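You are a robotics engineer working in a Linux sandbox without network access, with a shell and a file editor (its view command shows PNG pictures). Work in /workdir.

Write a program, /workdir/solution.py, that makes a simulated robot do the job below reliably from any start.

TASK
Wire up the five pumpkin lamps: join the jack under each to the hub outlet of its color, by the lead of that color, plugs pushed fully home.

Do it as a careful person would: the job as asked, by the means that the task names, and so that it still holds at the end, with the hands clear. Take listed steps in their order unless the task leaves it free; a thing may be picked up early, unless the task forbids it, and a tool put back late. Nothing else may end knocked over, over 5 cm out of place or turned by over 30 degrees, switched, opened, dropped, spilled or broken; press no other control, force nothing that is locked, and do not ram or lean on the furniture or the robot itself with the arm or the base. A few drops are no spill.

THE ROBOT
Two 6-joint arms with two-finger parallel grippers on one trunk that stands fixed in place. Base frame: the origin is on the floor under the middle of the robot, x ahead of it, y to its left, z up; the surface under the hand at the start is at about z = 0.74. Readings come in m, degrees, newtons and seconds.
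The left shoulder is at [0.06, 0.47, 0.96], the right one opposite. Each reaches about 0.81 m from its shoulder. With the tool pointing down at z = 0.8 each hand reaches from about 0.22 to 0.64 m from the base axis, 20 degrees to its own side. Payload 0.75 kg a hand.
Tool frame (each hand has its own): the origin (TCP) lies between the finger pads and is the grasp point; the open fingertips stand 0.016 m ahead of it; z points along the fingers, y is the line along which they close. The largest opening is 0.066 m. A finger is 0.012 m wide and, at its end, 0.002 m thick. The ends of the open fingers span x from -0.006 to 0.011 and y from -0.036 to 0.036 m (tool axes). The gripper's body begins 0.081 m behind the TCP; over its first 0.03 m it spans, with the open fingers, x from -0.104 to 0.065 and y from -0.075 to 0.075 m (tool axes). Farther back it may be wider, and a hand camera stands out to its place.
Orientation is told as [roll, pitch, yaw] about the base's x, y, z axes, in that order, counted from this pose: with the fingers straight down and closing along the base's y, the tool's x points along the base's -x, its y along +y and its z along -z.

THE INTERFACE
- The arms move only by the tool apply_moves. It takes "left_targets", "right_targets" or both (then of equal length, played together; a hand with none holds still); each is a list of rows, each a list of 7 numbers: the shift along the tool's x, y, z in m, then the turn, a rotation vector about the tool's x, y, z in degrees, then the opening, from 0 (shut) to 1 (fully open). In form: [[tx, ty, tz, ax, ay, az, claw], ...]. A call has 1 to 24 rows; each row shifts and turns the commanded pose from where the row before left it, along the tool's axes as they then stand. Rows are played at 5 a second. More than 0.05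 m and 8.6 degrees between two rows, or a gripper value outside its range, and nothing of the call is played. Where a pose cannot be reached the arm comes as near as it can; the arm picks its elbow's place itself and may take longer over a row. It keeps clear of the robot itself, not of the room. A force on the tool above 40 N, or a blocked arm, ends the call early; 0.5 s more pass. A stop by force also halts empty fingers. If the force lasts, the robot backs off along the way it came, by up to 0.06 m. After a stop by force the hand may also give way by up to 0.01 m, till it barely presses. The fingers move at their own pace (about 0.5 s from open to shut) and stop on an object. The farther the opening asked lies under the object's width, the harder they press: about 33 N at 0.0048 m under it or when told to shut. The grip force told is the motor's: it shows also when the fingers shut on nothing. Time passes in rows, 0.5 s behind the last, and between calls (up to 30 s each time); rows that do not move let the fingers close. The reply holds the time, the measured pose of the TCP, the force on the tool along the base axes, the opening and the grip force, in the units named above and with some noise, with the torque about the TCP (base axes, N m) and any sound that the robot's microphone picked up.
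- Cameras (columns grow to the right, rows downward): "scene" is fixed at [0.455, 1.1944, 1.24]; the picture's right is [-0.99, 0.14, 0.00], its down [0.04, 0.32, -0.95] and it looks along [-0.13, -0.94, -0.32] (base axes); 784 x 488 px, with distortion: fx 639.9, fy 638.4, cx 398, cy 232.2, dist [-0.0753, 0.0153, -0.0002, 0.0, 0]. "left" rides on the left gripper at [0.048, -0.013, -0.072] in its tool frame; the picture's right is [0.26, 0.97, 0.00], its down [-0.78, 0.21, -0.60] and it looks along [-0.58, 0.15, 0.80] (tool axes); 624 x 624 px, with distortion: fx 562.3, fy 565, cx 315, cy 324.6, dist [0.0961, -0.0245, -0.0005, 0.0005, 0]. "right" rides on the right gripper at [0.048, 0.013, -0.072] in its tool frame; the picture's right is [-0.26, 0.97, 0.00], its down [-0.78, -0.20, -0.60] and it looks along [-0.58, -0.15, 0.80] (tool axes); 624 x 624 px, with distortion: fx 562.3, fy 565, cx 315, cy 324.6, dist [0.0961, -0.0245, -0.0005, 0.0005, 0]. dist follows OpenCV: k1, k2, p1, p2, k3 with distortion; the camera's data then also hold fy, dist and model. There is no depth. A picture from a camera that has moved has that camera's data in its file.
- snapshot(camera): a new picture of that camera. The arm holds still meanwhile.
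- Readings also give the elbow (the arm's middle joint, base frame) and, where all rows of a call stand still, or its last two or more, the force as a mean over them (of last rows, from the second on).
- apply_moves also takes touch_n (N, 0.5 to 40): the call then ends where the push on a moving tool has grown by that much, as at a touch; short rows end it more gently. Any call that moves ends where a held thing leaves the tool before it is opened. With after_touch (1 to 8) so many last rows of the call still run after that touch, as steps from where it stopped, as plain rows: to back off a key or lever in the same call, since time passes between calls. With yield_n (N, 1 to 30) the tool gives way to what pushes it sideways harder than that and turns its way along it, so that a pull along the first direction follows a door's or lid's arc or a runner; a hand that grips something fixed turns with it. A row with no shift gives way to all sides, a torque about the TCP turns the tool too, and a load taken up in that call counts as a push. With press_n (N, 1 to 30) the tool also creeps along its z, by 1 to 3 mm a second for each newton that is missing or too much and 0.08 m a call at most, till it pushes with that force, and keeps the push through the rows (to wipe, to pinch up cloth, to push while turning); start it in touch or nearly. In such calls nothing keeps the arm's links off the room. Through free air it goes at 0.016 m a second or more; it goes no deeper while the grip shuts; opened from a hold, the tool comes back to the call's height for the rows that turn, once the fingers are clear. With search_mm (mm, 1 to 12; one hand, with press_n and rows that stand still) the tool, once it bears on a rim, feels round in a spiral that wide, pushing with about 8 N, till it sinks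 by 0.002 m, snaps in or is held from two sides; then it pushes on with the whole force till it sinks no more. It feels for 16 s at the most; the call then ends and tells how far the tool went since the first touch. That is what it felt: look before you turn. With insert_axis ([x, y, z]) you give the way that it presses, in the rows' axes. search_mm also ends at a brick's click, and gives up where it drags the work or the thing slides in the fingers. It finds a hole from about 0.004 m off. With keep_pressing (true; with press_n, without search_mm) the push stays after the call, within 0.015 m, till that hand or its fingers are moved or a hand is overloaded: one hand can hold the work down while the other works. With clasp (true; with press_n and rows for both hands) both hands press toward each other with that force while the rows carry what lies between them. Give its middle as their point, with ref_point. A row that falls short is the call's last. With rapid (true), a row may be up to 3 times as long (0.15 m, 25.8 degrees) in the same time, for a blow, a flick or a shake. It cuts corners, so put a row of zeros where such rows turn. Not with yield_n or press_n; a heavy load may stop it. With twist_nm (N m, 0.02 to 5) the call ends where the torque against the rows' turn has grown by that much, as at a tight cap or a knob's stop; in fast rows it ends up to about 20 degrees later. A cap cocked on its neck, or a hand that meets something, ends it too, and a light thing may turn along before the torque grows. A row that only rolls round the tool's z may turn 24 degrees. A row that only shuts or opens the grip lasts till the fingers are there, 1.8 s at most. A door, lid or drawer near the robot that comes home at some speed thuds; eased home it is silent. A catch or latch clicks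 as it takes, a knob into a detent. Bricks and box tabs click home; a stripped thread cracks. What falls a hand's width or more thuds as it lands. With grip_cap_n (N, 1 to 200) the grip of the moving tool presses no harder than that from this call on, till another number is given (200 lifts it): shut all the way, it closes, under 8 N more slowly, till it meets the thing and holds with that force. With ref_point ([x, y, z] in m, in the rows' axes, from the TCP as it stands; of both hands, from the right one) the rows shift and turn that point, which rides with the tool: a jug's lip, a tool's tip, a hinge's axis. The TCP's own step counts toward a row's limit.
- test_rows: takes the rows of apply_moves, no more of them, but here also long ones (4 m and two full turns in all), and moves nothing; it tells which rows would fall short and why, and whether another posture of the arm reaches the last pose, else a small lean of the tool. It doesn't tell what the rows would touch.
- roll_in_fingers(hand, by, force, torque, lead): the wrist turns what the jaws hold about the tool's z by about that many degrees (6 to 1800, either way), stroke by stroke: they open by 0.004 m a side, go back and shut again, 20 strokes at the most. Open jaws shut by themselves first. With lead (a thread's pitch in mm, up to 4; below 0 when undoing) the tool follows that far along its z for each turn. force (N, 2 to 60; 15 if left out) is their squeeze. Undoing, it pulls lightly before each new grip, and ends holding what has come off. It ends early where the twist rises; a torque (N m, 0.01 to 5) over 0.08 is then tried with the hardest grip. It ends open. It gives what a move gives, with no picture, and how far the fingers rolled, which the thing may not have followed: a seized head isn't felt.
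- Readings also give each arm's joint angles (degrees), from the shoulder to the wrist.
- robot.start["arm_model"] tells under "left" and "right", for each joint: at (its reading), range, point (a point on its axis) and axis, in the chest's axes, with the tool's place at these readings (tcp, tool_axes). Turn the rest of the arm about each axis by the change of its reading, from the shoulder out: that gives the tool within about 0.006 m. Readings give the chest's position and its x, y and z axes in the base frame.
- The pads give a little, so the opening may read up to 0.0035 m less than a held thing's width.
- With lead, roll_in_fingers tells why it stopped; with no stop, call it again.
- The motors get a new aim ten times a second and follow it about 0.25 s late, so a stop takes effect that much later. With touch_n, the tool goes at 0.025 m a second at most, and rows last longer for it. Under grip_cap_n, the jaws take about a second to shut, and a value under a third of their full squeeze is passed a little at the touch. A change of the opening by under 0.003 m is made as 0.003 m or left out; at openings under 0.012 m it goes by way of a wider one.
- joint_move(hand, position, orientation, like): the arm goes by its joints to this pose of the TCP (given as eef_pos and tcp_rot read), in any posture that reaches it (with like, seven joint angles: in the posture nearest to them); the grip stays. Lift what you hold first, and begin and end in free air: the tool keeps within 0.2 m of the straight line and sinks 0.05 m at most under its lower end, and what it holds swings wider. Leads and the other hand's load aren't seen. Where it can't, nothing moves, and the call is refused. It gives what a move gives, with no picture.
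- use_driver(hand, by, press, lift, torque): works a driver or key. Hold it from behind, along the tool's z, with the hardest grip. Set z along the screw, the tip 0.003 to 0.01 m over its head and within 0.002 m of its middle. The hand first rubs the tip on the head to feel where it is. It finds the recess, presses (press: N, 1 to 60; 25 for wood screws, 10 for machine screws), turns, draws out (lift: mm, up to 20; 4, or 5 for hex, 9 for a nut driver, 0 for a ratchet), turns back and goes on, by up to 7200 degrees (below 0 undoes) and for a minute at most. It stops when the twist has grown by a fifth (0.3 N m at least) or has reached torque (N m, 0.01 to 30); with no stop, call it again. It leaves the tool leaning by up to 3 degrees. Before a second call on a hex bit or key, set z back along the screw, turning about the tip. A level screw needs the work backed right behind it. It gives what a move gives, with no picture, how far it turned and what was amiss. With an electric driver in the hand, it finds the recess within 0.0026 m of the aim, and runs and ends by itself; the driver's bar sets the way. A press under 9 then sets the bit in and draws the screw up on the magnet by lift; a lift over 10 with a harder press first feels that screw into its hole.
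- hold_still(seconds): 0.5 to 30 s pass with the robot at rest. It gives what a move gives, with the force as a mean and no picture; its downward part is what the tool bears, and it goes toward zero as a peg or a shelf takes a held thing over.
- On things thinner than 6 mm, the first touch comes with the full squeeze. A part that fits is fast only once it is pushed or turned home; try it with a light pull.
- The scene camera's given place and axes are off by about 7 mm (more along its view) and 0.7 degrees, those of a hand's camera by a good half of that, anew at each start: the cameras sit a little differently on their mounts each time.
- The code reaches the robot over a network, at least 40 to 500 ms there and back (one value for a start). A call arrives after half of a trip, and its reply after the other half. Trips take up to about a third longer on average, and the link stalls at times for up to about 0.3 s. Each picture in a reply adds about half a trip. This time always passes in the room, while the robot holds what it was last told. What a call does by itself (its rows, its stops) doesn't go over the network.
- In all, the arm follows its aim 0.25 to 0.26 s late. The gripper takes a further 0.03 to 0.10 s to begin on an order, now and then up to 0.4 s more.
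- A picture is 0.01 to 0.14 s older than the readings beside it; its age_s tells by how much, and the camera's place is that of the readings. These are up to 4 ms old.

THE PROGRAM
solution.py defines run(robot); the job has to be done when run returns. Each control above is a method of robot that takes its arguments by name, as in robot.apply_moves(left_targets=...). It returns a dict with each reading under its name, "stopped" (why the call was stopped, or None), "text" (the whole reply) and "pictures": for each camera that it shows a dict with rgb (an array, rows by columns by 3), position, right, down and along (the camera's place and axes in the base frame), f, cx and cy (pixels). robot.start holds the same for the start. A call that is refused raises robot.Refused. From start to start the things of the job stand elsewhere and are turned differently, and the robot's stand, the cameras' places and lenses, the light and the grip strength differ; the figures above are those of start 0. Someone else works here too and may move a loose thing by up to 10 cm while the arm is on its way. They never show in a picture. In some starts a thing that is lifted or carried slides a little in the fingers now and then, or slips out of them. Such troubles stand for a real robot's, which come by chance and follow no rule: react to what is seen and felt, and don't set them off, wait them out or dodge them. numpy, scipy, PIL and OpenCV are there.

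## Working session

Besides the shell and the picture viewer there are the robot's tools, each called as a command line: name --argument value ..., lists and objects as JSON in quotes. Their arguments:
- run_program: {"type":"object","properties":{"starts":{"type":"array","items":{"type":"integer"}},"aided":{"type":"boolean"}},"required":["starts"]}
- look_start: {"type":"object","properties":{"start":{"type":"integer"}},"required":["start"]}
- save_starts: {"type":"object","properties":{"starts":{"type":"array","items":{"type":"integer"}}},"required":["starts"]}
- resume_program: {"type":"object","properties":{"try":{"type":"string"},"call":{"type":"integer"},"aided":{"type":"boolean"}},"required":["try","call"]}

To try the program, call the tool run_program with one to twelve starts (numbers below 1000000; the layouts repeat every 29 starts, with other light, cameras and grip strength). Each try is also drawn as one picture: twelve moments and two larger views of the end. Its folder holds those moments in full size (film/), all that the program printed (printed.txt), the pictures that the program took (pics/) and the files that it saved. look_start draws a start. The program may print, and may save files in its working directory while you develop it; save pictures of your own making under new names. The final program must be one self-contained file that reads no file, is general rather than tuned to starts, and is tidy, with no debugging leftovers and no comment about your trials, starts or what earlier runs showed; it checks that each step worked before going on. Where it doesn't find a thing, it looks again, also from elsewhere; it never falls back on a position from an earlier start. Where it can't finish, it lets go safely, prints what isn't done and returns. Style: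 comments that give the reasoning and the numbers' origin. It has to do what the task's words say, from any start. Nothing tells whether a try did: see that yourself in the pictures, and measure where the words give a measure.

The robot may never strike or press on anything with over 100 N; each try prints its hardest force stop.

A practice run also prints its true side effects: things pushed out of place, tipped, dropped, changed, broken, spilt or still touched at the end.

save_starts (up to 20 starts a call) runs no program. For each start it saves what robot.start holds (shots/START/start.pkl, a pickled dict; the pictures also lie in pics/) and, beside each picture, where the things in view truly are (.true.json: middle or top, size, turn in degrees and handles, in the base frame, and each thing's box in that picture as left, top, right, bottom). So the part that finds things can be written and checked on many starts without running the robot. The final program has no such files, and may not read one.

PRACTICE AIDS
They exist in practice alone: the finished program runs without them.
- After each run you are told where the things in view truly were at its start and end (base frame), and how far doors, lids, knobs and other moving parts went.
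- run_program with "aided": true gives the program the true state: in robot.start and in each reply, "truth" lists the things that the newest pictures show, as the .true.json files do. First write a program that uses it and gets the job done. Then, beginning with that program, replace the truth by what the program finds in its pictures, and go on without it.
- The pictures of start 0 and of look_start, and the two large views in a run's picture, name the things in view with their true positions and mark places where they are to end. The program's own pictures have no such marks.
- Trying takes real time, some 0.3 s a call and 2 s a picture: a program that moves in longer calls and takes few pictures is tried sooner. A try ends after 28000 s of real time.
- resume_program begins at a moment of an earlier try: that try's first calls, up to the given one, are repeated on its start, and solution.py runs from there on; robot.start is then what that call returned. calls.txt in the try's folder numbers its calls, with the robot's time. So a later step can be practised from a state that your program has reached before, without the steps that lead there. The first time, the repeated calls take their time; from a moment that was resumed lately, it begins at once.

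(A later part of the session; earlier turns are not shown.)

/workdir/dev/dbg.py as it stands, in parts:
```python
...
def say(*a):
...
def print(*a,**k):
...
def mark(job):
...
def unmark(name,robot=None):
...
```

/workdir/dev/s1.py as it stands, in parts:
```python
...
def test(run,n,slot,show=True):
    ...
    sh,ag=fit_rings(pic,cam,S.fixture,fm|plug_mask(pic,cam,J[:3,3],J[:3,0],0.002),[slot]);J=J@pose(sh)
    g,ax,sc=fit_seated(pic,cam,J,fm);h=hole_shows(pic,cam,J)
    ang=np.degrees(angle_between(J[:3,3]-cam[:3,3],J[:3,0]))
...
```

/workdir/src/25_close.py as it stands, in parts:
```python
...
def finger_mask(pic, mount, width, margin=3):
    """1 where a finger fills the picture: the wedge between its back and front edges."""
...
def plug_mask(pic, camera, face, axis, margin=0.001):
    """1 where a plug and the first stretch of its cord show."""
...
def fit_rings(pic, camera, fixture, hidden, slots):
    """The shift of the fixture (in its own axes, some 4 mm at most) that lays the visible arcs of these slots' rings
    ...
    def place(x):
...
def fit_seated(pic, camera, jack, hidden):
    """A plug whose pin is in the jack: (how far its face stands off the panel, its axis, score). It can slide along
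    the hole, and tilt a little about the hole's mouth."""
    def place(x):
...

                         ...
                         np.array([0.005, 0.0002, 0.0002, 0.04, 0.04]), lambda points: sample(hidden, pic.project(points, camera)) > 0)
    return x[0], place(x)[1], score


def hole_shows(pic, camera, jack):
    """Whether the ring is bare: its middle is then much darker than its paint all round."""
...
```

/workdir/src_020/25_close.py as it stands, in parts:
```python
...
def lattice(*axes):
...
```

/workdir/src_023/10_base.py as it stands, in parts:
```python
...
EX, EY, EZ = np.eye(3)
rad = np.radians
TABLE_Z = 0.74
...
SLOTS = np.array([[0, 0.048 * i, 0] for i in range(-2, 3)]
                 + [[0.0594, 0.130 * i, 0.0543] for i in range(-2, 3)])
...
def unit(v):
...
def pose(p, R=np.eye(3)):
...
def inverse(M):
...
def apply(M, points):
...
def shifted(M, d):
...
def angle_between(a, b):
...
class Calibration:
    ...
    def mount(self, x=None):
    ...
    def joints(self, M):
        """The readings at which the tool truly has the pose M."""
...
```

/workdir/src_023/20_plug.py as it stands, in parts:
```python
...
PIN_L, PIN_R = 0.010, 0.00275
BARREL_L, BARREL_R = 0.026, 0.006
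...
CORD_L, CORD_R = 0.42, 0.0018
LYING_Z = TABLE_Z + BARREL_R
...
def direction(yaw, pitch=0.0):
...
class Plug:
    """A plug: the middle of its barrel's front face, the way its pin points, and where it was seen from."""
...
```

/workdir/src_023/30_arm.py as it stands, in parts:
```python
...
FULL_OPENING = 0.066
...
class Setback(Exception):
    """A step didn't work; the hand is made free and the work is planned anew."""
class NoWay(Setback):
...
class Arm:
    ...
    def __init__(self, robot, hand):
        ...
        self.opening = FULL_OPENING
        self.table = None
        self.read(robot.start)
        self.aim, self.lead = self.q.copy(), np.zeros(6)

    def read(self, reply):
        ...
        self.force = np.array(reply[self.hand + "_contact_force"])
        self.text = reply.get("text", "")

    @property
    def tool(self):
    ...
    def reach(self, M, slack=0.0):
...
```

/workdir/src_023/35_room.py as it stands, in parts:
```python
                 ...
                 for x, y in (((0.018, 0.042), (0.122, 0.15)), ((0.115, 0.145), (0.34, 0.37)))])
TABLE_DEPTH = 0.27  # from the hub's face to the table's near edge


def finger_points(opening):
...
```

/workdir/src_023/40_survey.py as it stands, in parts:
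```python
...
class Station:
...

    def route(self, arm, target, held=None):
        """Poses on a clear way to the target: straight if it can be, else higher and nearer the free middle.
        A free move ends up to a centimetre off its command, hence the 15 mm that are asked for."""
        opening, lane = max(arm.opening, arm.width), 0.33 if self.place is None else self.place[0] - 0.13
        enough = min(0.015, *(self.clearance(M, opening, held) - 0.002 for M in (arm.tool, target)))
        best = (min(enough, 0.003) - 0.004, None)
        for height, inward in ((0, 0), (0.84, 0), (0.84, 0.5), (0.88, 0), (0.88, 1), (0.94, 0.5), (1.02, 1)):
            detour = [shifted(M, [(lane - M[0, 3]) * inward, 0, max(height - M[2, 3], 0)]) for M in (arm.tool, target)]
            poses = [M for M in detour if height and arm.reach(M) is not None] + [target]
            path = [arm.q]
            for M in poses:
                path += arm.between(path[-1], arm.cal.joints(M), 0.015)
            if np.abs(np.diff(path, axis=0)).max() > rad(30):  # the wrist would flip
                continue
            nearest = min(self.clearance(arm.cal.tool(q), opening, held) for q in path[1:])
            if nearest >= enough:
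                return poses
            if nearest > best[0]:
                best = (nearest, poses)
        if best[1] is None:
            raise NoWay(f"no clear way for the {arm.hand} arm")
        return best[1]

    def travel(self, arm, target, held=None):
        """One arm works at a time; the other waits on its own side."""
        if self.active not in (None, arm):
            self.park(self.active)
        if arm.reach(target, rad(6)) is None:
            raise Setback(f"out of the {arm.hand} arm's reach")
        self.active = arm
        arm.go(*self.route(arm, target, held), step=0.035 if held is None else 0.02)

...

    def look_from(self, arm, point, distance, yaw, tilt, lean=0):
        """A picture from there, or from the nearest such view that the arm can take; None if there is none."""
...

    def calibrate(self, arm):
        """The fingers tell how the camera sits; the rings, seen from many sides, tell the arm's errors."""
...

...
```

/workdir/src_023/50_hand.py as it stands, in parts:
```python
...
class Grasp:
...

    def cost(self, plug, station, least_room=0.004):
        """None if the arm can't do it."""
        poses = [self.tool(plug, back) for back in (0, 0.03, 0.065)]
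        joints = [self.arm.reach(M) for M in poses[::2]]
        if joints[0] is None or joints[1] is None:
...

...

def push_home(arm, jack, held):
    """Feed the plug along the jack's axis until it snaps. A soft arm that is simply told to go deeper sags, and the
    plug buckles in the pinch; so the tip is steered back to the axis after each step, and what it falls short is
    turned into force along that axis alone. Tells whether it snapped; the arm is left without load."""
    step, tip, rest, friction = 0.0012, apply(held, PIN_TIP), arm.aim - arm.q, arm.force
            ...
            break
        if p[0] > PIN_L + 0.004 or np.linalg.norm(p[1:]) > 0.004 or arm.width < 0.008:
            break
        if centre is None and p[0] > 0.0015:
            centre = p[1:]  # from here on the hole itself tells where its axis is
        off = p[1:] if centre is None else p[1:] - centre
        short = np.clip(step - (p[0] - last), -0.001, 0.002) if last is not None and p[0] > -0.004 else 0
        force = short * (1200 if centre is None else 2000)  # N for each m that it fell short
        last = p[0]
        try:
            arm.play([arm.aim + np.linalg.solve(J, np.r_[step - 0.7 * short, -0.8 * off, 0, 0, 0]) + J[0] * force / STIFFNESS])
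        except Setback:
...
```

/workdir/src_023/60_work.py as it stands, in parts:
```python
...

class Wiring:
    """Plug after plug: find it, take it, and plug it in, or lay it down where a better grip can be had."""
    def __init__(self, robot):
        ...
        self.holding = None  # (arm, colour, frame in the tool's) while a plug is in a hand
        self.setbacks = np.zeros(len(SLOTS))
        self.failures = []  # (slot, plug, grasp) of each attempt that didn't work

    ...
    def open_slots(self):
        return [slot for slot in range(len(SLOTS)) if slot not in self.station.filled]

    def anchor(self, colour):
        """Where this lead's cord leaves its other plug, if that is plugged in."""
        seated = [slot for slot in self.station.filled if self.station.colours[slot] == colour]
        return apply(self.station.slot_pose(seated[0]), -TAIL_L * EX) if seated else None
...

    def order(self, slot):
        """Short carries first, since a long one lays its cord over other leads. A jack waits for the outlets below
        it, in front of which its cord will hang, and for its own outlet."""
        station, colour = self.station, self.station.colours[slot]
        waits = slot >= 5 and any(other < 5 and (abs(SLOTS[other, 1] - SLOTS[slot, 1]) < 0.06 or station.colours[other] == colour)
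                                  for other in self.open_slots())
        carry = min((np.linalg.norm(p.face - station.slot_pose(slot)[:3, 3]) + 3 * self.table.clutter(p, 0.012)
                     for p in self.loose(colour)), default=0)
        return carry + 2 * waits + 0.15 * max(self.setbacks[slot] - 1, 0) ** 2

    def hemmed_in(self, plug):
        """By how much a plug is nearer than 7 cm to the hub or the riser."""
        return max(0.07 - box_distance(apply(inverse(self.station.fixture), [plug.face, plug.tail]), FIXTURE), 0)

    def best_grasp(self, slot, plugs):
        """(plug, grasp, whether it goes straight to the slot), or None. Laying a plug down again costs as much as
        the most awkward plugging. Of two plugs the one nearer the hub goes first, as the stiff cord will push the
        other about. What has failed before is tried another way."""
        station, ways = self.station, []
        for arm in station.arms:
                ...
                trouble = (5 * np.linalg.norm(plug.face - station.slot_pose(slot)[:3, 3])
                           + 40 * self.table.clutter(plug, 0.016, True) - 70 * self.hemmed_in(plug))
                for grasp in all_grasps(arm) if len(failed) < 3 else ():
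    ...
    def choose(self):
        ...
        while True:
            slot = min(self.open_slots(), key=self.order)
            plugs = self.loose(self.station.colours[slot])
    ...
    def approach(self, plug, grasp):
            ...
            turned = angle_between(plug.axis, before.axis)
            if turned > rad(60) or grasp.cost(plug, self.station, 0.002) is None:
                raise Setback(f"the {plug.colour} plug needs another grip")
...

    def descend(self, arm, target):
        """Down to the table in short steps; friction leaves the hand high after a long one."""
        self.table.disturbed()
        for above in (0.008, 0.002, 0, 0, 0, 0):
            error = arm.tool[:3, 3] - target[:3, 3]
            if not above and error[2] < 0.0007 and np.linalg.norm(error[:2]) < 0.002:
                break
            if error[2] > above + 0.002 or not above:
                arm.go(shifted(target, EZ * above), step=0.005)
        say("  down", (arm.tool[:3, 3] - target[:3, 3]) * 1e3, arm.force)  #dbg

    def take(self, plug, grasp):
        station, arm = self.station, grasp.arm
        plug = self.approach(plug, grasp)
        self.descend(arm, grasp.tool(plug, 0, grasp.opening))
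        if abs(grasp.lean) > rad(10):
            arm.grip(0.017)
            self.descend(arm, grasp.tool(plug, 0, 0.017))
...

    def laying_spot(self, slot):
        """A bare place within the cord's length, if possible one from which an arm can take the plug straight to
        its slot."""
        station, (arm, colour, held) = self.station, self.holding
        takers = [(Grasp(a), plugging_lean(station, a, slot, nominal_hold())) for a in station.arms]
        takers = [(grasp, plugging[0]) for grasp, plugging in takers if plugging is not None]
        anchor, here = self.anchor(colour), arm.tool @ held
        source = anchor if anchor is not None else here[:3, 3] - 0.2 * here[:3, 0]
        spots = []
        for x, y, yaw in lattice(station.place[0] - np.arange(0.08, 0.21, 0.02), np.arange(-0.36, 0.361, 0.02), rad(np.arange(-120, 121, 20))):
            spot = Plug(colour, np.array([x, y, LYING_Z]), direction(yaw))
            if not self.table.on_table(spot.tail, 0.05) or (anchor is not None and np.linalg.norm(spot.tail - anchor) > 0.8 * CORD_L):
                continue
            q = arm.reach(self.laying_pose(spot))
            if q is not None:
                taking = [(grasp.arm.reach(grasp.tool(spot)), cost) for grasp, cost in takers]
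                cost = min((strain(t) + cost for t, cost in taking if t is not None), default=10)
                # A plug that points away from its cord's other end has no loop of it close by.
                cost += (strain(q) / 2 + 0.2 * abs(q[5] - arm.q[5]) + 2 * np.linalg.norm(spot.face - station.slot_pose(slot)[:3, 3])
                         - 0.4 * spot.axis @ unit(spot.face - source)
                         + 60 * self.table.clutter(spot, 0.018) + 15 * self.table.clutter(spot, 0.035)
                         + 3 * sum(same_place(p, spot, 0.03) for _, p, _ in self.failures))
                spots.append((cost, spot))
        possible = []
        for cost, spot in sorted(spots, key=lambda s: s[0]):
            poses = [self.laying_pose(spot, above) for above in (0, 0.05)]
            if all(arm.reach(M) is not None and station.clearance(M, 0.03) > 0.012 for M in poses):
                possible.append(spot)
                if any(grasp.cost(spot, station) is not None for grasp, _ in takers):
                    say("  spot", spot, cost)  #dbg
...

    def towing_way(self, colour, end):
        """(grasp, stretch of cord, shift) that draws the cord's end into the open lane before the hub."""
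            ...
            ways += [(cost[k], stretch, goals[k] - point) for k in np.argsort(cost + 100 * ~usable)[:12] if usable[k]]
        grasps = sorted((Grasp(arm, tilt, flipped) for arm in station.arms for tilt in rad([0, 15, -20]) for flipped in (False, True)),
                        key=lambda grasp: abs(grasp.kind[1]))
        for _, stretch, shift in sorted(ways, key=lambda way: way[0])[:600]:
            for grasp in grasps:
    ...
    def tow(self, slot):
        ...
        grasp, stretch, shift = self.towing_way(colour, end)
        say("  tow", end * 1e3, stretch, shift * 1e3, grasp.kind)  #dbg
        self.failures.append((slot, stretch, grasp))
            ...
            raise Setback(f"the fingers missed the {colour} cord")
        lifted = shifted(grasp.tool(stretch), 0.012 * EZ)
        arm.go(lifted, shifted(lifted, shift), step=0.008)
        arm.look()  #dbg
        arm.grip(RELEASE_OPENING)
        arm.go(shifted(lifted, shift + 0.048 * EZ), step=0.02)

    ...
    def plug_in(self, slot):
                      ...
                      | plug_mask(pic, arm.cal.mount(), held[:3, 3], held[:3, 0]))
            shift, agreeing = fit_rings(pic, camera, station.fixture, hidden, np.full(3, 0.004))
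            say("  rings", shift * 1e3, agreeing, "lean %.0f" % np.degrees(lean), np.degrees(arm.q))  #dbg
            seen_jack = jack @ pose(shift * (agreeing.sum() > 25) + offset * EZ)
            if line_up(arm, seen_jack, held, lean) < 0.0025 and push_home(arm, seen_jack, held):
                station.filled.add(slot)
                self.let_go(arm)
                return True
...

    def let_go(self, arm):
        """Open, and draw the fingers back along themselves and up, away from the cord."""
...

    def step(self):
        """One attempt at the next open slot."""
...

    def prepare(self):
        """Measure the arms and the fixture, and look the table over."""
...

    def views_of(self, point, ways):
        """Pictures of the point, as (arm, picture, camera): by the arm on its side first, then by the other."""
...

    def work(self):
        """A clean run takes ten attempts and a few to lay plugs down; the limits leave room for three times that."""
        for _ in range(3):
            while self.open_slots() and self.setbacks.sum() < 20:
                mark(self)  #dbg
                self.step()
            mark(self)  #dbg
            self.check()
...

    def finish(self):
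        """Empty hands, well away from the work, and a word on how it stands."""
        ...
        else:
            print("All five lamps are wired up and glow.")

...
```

View /workdir/viz/g.png

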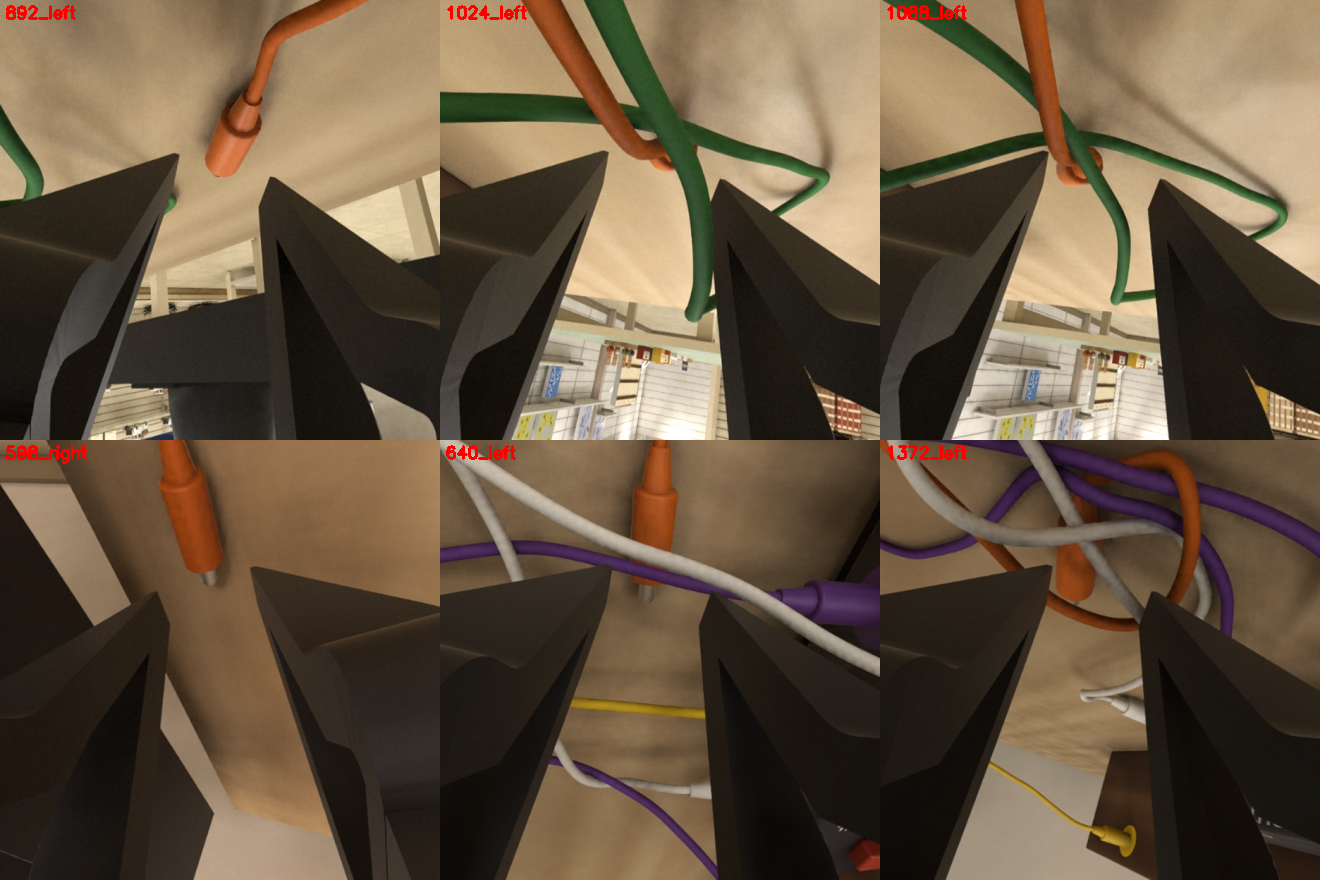

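```bash
cd /workdir; python3 - <<'E'
def sub(p,*pairs):
    s=open(p).read()
    for a,b in pairs:
        assert s.count(a)==1,(p,s.count(a),a)
        s=s.replace(a,b)
    open(p,'w').write(s)
def cut(p,a,b,new):
    s=open(p).read();i=s.index(a);j=s.index(b,i) if b else len(s);open(p,'w').write(s[:i]+new+s[j:])
open('dev/ed.py','w').write('''def sub(p,*pairs):
    p='/workdir/src/'+p;s=open(p).read()
    for a,b in pairs:
        assert s.count(a)==1,(p,s.count(a),a)
        s=s.replace(a,b)
    open(p,'w').write(s)
def cut(p,a,b,new):
    p='/workdir/src/'+p;s=open(p).read();i=s.index(a);j=s.index(b,i) if b else len(s);open(p,'w').write(s[:i]+new+s[j:])
''')
sub('src/25_close.py',('''    """A plug whose pin is in the jack: (how far its face stands off the panel, its axis, score). It can slide along
    the hole, and tilt a little about the hole's mouth."""''','''    """A plug whose pin is in the jack: (how far its face stands off the panel, score). It can slide along the hole,
    and tilt a little about the hole's mouth."""'''),('return x[0], place(x)[1], score','fit_seated.axis = place(x)[1]  #dbg\n    return x[0], score'))
sub('src/30_arm.py',('''        self.table = None
''','''        self.table = None
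        self.heard_pop = False  # the sound of a plug that is pulled out
'''),('''        self.text = reply.get("text", "")
''','''        self.text = reply.get("text", "")
        self.heard_pop |= "pop" in self.text
'''))
cut('src/40_survey.py','    def route(self','    def travel','''    def route(self, arm, target, held=None):
        """Poses on a clear way to the target: up, across and down again, so that neither the fingers nor a plug get
        under a cord; higher and nearer the free middle if need be, or lower if nothing else is in reach.
        A free move ends up to a centimetre off its command, hence the 15 mm that are asked for."""
        opening, lane = max(arm.opening, arm.width), 0.33 if self.place is None else self.place[0] - 0.13
        enough = min(0.015, *(self.clearance(M, opening, held) - 0.002 for M in (arm.tool, target)))
        across = (target[:3, 3] - arm.tool[:3, 3]) * [1, 1, 0]
        ends = (shifted(arm.tool, unit(across) * min(np.linalg.norm(across), 0.02)), target)  # eases a taut cord
        detours = [(ABOVE_CORDS, 0), (ABOVE_CORDS, 0.5), (0.89, 1), (0.94, 0.5), (1.02, 1), (0.84, 0), (0.84, 0.5), (0, 0)]
        best = (min(enough, 0.003) - 0.004, None)
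        for height, inward in detours[-1:] * bool(np.linalg.norm(across) < 0.03) + detours:
            detour = [shifted(M, [(lane - M[0, 3]) * inward, 0, max(height - M[2, 3], 0)]) for M in ends if inward or M[2, 3] < height]
            poses = [M for M in detour if arm.reach(M, rad(3)) is not None] + [target]
            path = [arm.q]
            for M in poses:
                path += arm.between(path[-1], arm.cal.joints(M), 0.015)
            if np.abs(np.diff(path, axis=0)).max() > rad(30):  # the wrist would flip
                continue
            nearest = min(self.clearance(arm.cal.tool(q), opening, held) for q in path[1:])
            if nearest >= enough:
                say("    route", height, inward, len(poses))  #dbg
                return poses
            if nearest > best[0]:
                best = (nearest, poses)
        if best[1] is None:
            raise NoWay(f"no clear way for the {arm.hand} arm")
        say("    route best", best[0] * 1e3, [M[:3, 3] * 1e3 for M in best[1]])  #dbg
        return best[1]

''')
sub('src/35_room.py',('''TABLE_DEPTH = 0.27  # from the hub's face to the table's near edge
''','''TABLE_DEPTH = 0.27  # from the hub's face to the table's near edge
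ABOVE_CORDS = 0.875  # cords arch from the jacks at z = 0.825; the fingertips hang 16 mm under the TCP, and sag
'''))
cut('src/40_survey.py','    def look_from(','    def calibrate','''    def look_at(self, arm, M):
        """A picture from this pose of the tool, or None if there is no way there."""
        if arm.reach(M) is None or self.clearance(M, FULL_OPENING) < 0.02:
            return None
        arm.opening = FULL_OPENING
        try:
            self.travel(arm, M)
        except NoWay:
            return None
        return arm.look()

    def look_from(self, arm, point, distance, yaw, tilt, lean=0):
        """A picture from there, or from the nearest such view that the arm can take; None if there is none."""
        views = (self.look_at(arm, self.viewpoint(arm, point, distance * nearer, yaw + turned, tilt, lean))
                 for turned, nearer in ((0, 1), (-8, 1), (8, 1), (-16, 0.9), (16, 0.9), (-28, 0.8)))
        return next(filter(None, views), None)

    def side_views(self, slot):
        """Up to three pictures of a slot from unlike sides, as (arm, picture, camera). At 55 degrees to the plug's
        axis a gap at the panel shows nearly in full, and the ring is still a clear ellipse."""
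        jack, views, used = self.slot_pose(slot), [], []
        point = apply(jack, -BARREL_L / 2 * EX)
        for arm in self.arms:
            for way in lattice([0.17, 0.22], np.arange(-60, 46, 15), [-5, 5, 15, 25]):
                M = self.viewpoint(arm, point, *way)
                q, sight = arm.reach(M), (M @ arm.cal.mount())[:3, 2]
                slant = angle_between(sight, jack[:3, 0])
                if q is not None and rad(40) < slant < rad(70):
                    views.append((abs(slant - rad(55)) + strain(q) / 10 + way[0] + 0.1 * (arm is not self.active), arm, M, sight))
        for _, arm, M, sight in sorted(views, key=lambda view: view[0]):
            if len(used) < 3 and all(angle_between(sight, other) > rad(20) for other in used):
                seen = self.look_at(arm, M)
                if seen is not None:
                    used.append(sight)
                    yield (arm, *seen)

    def gap(self, slot):
        """How far the slot's plug stands off the panel, measured against its ring: inf if the ring is bare, None if
        cords hide it in all views."""
        jack = self.slot_pose(slot)
        for arm, pic, camera in self.side_views(slot):
            fingers = finger_mask(pic, arm.cal.mount(), arm.width)
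            shift, agreeing = fit_rings(pic, camera, self.fixture, fingers | plug_mask(pic, camera, jack[:3, 3], jack[:3, 0], 0.002), [slot])
            gap, score = fit_seated(pic, camera, jack @ pose(shift), fingers)
            say("  inspect", slot, "gap %.1f score %.2f" % (gap * 1e3, score), agreeing, shift * 1e3, np.degrees(fit_seated.axis[1:]), hole_shows(pic, camera, jack @ pose(shift)))  #dbg
            if agreeing > 15 and score > 0.75:
                return gap
            if agreeing > 15 and hole_shows(pic, camera, jack @ pose(shift)):
                return np.inf
        return None

''')
sub('src/50_hand.py',('''    def cost(self, plug, station, least_room=0.004):
        """None if the arm can't do it."""''','''    def cost(self, plug, station, least_room=0.004, slack=0.0):
        """None if the arm can't do it."""'''),('self.arm.reach(M) for M in poses[::2]','self.arm.reach(M, slack) for M in poses[::2]'),
('def push_home(arm, jack, held):','def push_home(arm, jack, held, deepest):'),
('''Tells whether it snapped; the arm is left without load."""''','''Beyond `deepest` the fingers would only slide on the barrel.
    Tells whether it snapped; the arm is left without load."""'''),
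('''        if p[0] > PIN_L + 0.004 or np.linalg.norm(p[1:]) > 0.004 or arm.width < 0.008:
            break
''',''),
('''        off = p[1:] if centre is None else p[1:] - centre
''','''        off = p[1:] if centre is None else p[1:] - centre
        if p[0] > deepest or np.linalg.norm(off) > (0.004 if centre is None else 0.0028) or arm.width < 0.008:
            break
        if (arm.force - friction)[2] < -3.5:
            off[1] = max(off[1], 0)  # the arm already strains upward; more would make it jump when friction lets go
'''),
('off = p[1:] if centre is None else p[1:] - centre','off = p[1:] - (0 if centre is None else centre)'))
p='src/60_work.py'
sub(p,('''        self.setbacks = np.zeros(len(SLOTS))
''','''        self.unsure = set()  # slots to be looked at before the work goes on
        self.setbacks = np.zeros(len(SLOTS))
'''),
('''        return [slot for slot in range(len(SLOTS)) if slot not in self.station.filled]
''','''        return [slot for slot in range(len(SLOTS)) if slot not in self.station.filled]

    def worth_trying(self, slots):
        return sorted(slot for slot in slots if self.setbacks[slot] < MAX_SETBACKS)
'''),
('''class Wiring:''','''FLUSH = 0.0017  # a plug that is home measures 0.8 mm off its ring, give or take 0.3
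MAX_SETBACKS = 9  # for one slot; laying a plug down or towing it counts half


class Wiring:'''),
('slot = min(self.open_slots(), key=self.order)','slot = min(self.worth_trying(self.open_slots()), key=self.order)'),
('- 70 * self.hemmed_in(plug))','- self.urgency(plug))'),
('''Of two plugs the one nearer the hub goes first, as the stiff cord will push the
        other about. What has failed before is tried another way."""''','''What has failed before is tried another way."""'''),
('grasp.cost(plug, self.station, 0.002) is None','grasp.cost(plug, self.station, 0.002, rad(3)) is None'),
)
cut(p,'    def order(self','    def best_grasp','''    def order(self, slot):
        """One lead after the other, outlet first: each then lies on top of the earlier ones, and none is hooked round
        another. Leads that lie near go first, since a long carry sweeps the table. A lead waits for the outlet right
        below its jack, in front of which its cord will hang."""
        station, colour = self.station, self.station.colours[slot]
        outlet, jack = ends = [end for end in range(len(SLOTS)) if station.colours[end] == colour]
        begun = not station.filled.isdisjoint(ends)
        waits = any(other < 5 and other != outlet and abs(SLOTS[other, 1] - SLOTS[jack, 1]) < 0.02 for other in self.open_slots())
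        middle = apply(station.fixture, SLOTS[ends].mean(0))
        carry = min((np.linalg.norm(p.face - middle) + 3 * self.table.clutter(p, 0.012) for p in self.loose(colour)), default=0)
        return carry + waits - 2 * begun + 0.2 * (slot == jack) + 0.25 * max(self.setbacks[slot] - 1, 0) ** 2

    def urgency(self, plug):
        """Carrying one plug, the stiff cord pushes the other about. So one that lies near the hub or the riser goes
        first, and still more one that could fall off the table."""
        ends = apply(inverse(self.station.fixture), [plug.face, plug.tail])
        return 70 * max(0.07 - box_distance(ends, FIXTURE), 0) + 130 * max(0.065 - TABLE_DEPTH - ends[:, 0].min(), 0)

''')
cut(p,'    def descend(self','    def take','''    def descend(self, arm, target):
        """Down to the table in short steps; friction leaves the hand high after a long one."""
        self.table.disturbed()
        rest = arm.aim - arm.q
        for above in (0.008, 0.002, 0, 0, 0, 0):
            error = arm.tool[:3, 3] - target[:3, 3]
            if not above and error[2] < 0.0007 and np.linalg.norm(error[:2]) < 0.002:
                break
            if error[2] > above + 0.002 or not above:
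                arm.go(shifted(target, EZ * above), step=0.005)
            if arm.force[2] > 11:  # more than friction explains: the fingertips bear on something
                say("  bears", arm.force)  #dbg
                arm.play([arm.q + rest])
                break
        say("  down", (arm.tool[:3, 3] - target[:3, 3]) * 1e3, arm.force)  #dbg

''')
cut(p,'    def laying_spot','        possible = []','''    def laying_spot(self, slot):
        """A bare place within the cord's length, if possible one from which an arm can take the plug straight to
        its slot, even if the springy cord turns it by 40 degrees when it is let go."""
        station, (arm, colour, held) = self.station, self.holding
        takers = [(Grasp(a), plugging_lean(station, a, slot, nominal_hold())) for a in station.arms]
        takers = [(grasp, plugging[0]) for grasp, plugging in takers if plugging is not None]
        anchor, here = self.anchor(colour), arm.tool @ held
        source = anchor if anchor is not None else here[:3, 3] - 0.2 * here[:3, 0]

        def taking_cost(plug):
            ways = [(grasp.arm.reach(grasp.tool(plug)), cost) for grasp, cost in takers]
            return min((strain(q) + cost for q, cost in ways if q is not None), default=np.inf)

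        spots = []
        for x, y in lattice(station.place[0] - np.arange(0.08, 0.21, 0.02), np.arange(-0.36, 0.361, 0.02)):
            turned = [Plug(colour, np.array([x, y, LYING_Z]), direction(yaw)) for yaw in rad(np.arange(-160, 161, 20))]
            taking = np.array([taking_cost(spot) for spot in turned])
            for k, spot in enumerate(turned[2:-2], 2):
                q = arm.reach(self.laying_pose(spot))
                if (q is None or not self.table.on_table(spot.tail, 0.05)
                        or (anchor is not None and np.linalg.norm(spot.tail - anchor) > 0.8 * CORD_L)):
                    continue
                # A plug that points away from its cord's other end has no loop of it close by.
                cost = (min(taking[k], 10) / 2 + np.minimum(taking[k - 2:k + 3], 3).mean() + strain(q) / 2 + 0.2 * abs(q[5] - arm.q[5])
                        + 2 * np.linalg.norm(spot.face - station.slot_pose(slot)[:3, 3]) - 0.4 * spot.axis @ unit(spot.face - source)
                        + 80 * self.table.clutter(spot, 0.018) + 20 * self.table.clutter(spot, 0.04)
                        + 3 * sum(same_place(p, spot, 0.03) for _, p, _ in self.failures))
                spots.append((cost, spot))
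''')
cut(p,'    def towing_way','        grasps = sorted(','''    def drags(self, end, point, length, anchor):
        """Ways to draw a cord's end into the open lane before the hub, as (cost, waypoints of the pinch). The end
        trails the pinch by the length of cord between them."""
        front = self.station.place[0]
        goals = lattice(front - np.arange(0.06, TABLE_DEPTH - 0.02, 0.02), np.arange(-0.5, 0.501, 0.02), TOW_Z)
        drawn = np.linalg.norm(goals - end, axis=1) - length
        lands = end + unit(goals - end) * drawn[:, None]
        cost = (40 * np.maximum(np.abs(lands[:, 0] - front + 0.13) - 0.03, 0) + 10 * np.maximum(np.abs(lands[:, 1]) - 0.3, 0)
                + 5 * np.linalg.norm(goals - point, axis=1))
        usable = (drawn > 0.04) & (anchor is None or np.linalg.norm(goals - anchor, axis=1) < 0.9 * CORD_L - length)
        return [(cost[k], [np.r_[point[:2], TOW_Z], goals[k]]) for k in np.argsort(cost + 100 * ~usable)[:12] if usable[k]]

    def hoists(self, point, free, anchor):
        """The same for a plug that hangs over the table's edge, and whose weight would undo a short drag. The pinch
        swings on the `free` length of cord between it and the plugged end: high up, then down to one side."""
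        ways = []
        for share, slope, side in lattice([0.95, 0.8], rad([75, 60, 45]), [-1, 1]):
            swing = [direction(np.pi, slope), direction(side * rad(115), slope * 0.6), direction(side * rad(100))]
            path = [anchor + min(share * free, 0.25) * way for way in swing]
            path[-1][2] = TOW_Z
            ways.append((5 * (1 - share) + rad(75) - slope + abs(path[-1][1] - point[1]), [np.r_[point[:2], TOW_Z], *path]))
        return ways

    def towing_way(self, colour, end, unseen):
        """(grasp, stretch of cord, poses of the tool) for a cord that goes on for the length `unseen` beyond `end`."""
        station, table, anchor = self.station, self.table, self.anchor(colour)
        points, lengths = table.follow_cord(colour, end, None if unseen else anchor)
        ways = []
        for point, length in zip(points[::3], lengths[::3]):
            near = points[np.linalg.norm(points - point, axis=1) < 0.014]
            _, spread, axes = np.linalg.svd(near - near.mean(0))
            # A bare, straight stretch is 3.6 mm wide and fills the 28 mm that are looked at.
            if not 0.02 < length < 0.6 * CORD_L - unseen / 2 or len(near) < 15 or spread[1] > 0.3 * spread[0]:
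                continue
            point = near.mean(0)
            stretch = Plug(colour, point + axes[0] * GRIP_BEHIND, axes[0])
            trouble = (5 + 20 * bool(unseen)) * length + 80 * table.clutter(stretch, 0.016, True) + 2 * sum(same_place(p, stretch) for _, p, _ in self.failures)
            paths = self.hoists(point, CORD_L - unseen - length, anchor) if unseen else self.drags(end, point, length, anchor)
            ways += [(trouble + cost, stretch, np.array(path) - point) for cost, path in paths]
''')
cut(p,'        for _, stretch, shift in sorted(ways','        say("  tow"','''        for _, stretch, shifts in sorted(ways, key=lambda way: way[0])[:600]:
            for grasp in grasps:
                poses = [shifted(grasp.tool(stretch), shift) for shift in (*shifts, shifts[-1] + 0.048 * EZ)]
                if (all(grasp.arm.reach(M) is not None for M in poses) and grasp.cost(stretch, station, 0.008) is not None
                        and all(station.clearance(M, grasp.opening) > 0.012 for M in poses[1:])):
                    return grasp, stretch, poses
        raise Setback(f"the {colour} cord offers no hold")

    def tow(self, slot):
        """For a plug that the fingers can't get at or that doesn't show: pinch its cord, and draw it out gently."""
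        station, colour = self.station, self.station.colours[slot]
        plugs, anchor, unseen = self.loose(colour), self.anchor(colour), 0.0
        if plugs:
            end = plugs[0].tail
        else:
            points, lengths = self.table.follow_cord(colour, station.slot_pose(slot)[:3, 3] if anchor is None else anchor)
            if not len(points):
                self.table.disturbed()
                raise Setback(f"the {colour} lead is not to be seen")
            end = points[lengths.argmax()]
            if anchor is not None and end[0] < station.place[0] - TABLE_DEPTH + 0.02:
                unseen = max(CORD_L - lengths.max(), 0.01)
        grasp, stretch, poses = self.towing_way(colour, end, unseen)
''')
sub(p,('say("  tow", end * 1e3, stretch, shift * 1e3, grasp.kind)','say("  tow", end * 1e3, "%.3f" % unseen, stretch, [M[:3, 3] * 1e3 for M in poses[1:-1]], grasp.kind)'),
('''        lifted = shifted(grasp.tool(stretch), 0.012 * EZ)
        arm.go(lifted, shifted(lifted, shift), step=0.008)
''','''        arm.go(*poses[:-1], step=0.008)
'''),('arm.go(shifted(lifted, shift + 0.048 * EZ), step=0.02)','arm.go(poses[-1], step=0.02)'),
('''MAX_SETBACKS = 9 ''','''TOW_Z = TABLE_Z + 0.014
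MAX_SETBACKS = 9 '''),
('fit_rings(pic, camera, station.fixture, hidden, np.full(3, 0.004))','fit_rings(pic, camera, station.fixture, hidden, range(len(SLOTS)))'),
('agreeing.sum() > 25','agreeing > 25'),
('''            if line_up(arm, seen_jack, held, lean) < 0.0025 and push_home(arm, seen_jack, held):
                station.filled.add(slot)
''','''            self.unsure.add(slot)  # if this goes wrong, the plug may stay behind in the hole
            if line_up(arm, seen_jack, held, lean) < 0.0025 and push_home(arm, seen_jack, held, PIN_L - 0.0005):
                station.filled.add(slot)
                self.unsure = self.unsure - {slot} if self.open_slots() else set(station.filled)
'''),
('''    def let_go(self, arm):''','''    def push_again(self, slot, gap):
        """Take hold of a plug that stands out of its hole by the gap, and push it home."""
        station, held, jack = self.station, nominal_hold(), self.station.slot_pose(slot)
        ways = [(plugging_lean(station, arm, slot, held), arm) for arm in station.arms]
        (_, lean), arm = min((way for way in ways if way[0] is not None), key=lambda way: way[0][0])
        arm.opening = RELEASE_OPENING
        on_plug = plugging_pose(jack, held, PIN_L - gap, lean)
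        station.travel(arm, on_plug @ pose(-0.05 * EZ))
        arm.go(on_plug @ pose(-0.02 * EZ), step=0.01)
        self.descend(arm, on_plug)
        arm.grip(0)
        say("  width", arm.width)  #dbg
        if 0.009 < arm.width < 0.0125:
            # The fingers have centred on the plug, so it stands on the hole's axis however the readings differ.
            push_home(arm, jack, inverse(arm.tool) @ jack @ pose(-gap * EX), PIN_L + 0.004)
        self.let_go(arm)

    def verify(self, slot):
        """A pull on a cord may have drawn a plug out, wholly or in part; a lamp glows even with one 3 mm out."""
        gap = self.station.gap(slot)
        if gap is None or gap < FLUSH or gap == np.inf:
            self.unsure.discard(slot)
        if gap is not None and gap < FLUSH:
            self.station.filled.add(slot)
        elif gap is not None:
            if slot in self.station.filled:
                print(f"The plug in the {self.name(slot)} has come loose.")
                self.station.filled.discard(slot)
                self.table.disturbed()
            if gap < np.inf:
                self.setbacks[slot] += 1
                self.push_again(slot, gap)

    def let_go(self, arm):'''))
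cut(p,'    def step(self):','    def prepare','''    def attempt(self, slot, way):
        if way is None:
            self.setbacks[slot] += 0.5
            self.tow(slot)
            return
        plug, grasp, direct = way
        self.take(plug, grasp)
        if not direct:
            self.setbacks[slot] += 0.5
            self.lay_down(slot)
        elif self.plug_in(slot):
            print(f"The {self.name(slot)} is plugged.")
        else:
            raise Setback(f"the plug didn't go into the {self.name(slot)}")

    def step(self):
        """Look at a slot that is in doubt, or else make one attempt at the next open one."""
        slot, way = (self.worth_trying(self.unsure) or self.worth_trying(self.open_slots()))[0], None
        try:
            if slot in self.unsure:
                self.verify(slot)
            else:
                slot, way = self.choose()
                say("== slot", slot, self.name(slot), way and (way[0], way[1].arm.hand, way[1].hold[:3, 0], "lean %.0f" % np.degrees(way[1].lean), way[2]))  #dbg
                self.attempt(slot, way)
        except TROUBLES as why:
            self.setbacks[slot] += 1
            if way is not None:
                self.failures.append((slot, *way[:2]))
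            self.recover(slot, why)
        for arm in self.station.arms:
            if arm.heard_pop:
                arm.heard_pop = False
                self.setbacks[slot] += 1
                self.unsure |= self.station.filled

''')
cut(p,'    def views_of','    def finish','''    def work(self):
        while self.worth_trying(self.unsure.union(self.open_slots())):
            mark(self)  #dbg
            self.step()
        mark(self)  #dbg

''')
sub(p,('print("All five lamps are wired up and glow.")','print("All five lamps are wired up.")'))
E
sed -i 's/^    if not hasattr(job,.failures.).*$/    job.__dict__.setdefault("unsure",set())\n    for a in job.station.arms:a.__dict__.setdefault("heard_pop",False)/' dev/dbg.py
sed -i 's/g,ax,sc=fit_seated(pic,cam,J,fm)/g,sc=fit_seated(pic,cam,J,fm);ax=fit_seated.axis/' dev/s1.py
sed -i 's/"   push\\|/"   push\\|    route [0-9]\\|/' lg.sh
python3 build.py && cat > dev/t1.py <<'E'
exec(open('/workdir/dev/hook.py').read())
import time
for run,n,c in (('023_start7',637,'yellow'),('023_start7',1059,'yellow'),('023_start13',489,'white'),('023_start13',594,'white'),('023_start13',795,'white')):
    import glob,re
    n=min((int(re.search(r'_(\d+).pkl',f)[1]) for f in glob.glob(f'runs/{run}/state_*.pkl')),key=lambda k:abs(k-n))
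    job=unmark(f'runs/{run}/state_{n}.pkl');S=job.station;anchor=job.anchor(c)
    pts,L=job.table.follow_cord(c,anchor);end=pts[L.argmax()];unseen=CORD_L-L.max()
    print(run,n,anchor*1e3,end*1e3,'unseen %.3f'%unseen);t=time.time()
    try:
        g,st,poses=job.towing_way(c,end,max(unseen,.01));print('  ',g.kind,st,[M[:3,3]*1e3 for M in poses],'%.1f'%(time.time()-t))
    except Setback as e:print(e,time.time()-t)
E
python3 dev/t1.py
```

```text
023_start7 637 [ 400.7 -101.8  770. ] [ 172.  -112.   741.8] unseen 0.183
   ('right', np.float64(0.2617993877991494), True) y(227.4,-106.6,741.8,7,-0|1.00) [array([ 216.8, -107.8,  770.3]), array([ 354.4, -101.7,  962. ]), array([ 347.2, -218.3,  914.9]), array([ 369.9, -280.8,  770.3]), array([ 369.9, -280.8,  818.3])] 0.1
023_start7 1059 [ 400.7 -101.8  770. ] [172.  -76.  741.8] unseen 0.155
   ('right', np.float64(0.2617993877991494), True) y(212.0,-72.9,741.8,1,0|1.00) [array([201.3, -73. , 770.3]), array([ 343.5, -101.8, 1003. ]), array([ 334.5, -245.6,  944.9]), array([ 362.6, -322.7,  770.3]), array([ 362.6, -322.7,  818.3])] 0.1
023_start13 489 [ 454.6 -197.2  770. ] [ 226.  -194.   741.8] unseen 0.162
   ('right', np.float64(0.0), False) w(275.9,-182.8,741.8,21,0|1.00) [array([ 268.3, -185.8,  768.7]), array([ 404.9, -196. ,  982. ]), array([ 396.7, -326.9,  929.2]), array([ 422.3, -397.2,  768.7]), array([ 422.3, -397.2,  816.7])] 0.3
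023_start13 594 [ 454.6 -197.2  770. ] [ 226.  -174.   741.8] unseen 0.118
   ('right', np.float64(0.0), False) w(273.0,-176.5,741.8,4,-0|1.00) [array([ 264.9, -177. ,  768.7]), array([ 393.3, -197. , 1026.2]), array([ 383.3, -357.2,  961.5]), array([ 414.6, -443.2,  768.7]), array([ 414.6, -443.2,  816.7])] 0.3
023_start13 795 [ 454.6 -197.2  770. ] [ 226.  -174.   741.8] unseen 0.145
   ('right', np.float64(0.0), False) w(287.8,-168.5,741.8,17,0|1.00) [array([ 280. , -170.9,  768.7]), array([ 403.6, -196.2,  987.1]), array([ 395.2, -330.5,  932.9]), array([ 421.4, -402.6,  768.7]), array([ 421.4, -402.6,  816.7])] 0.3
```

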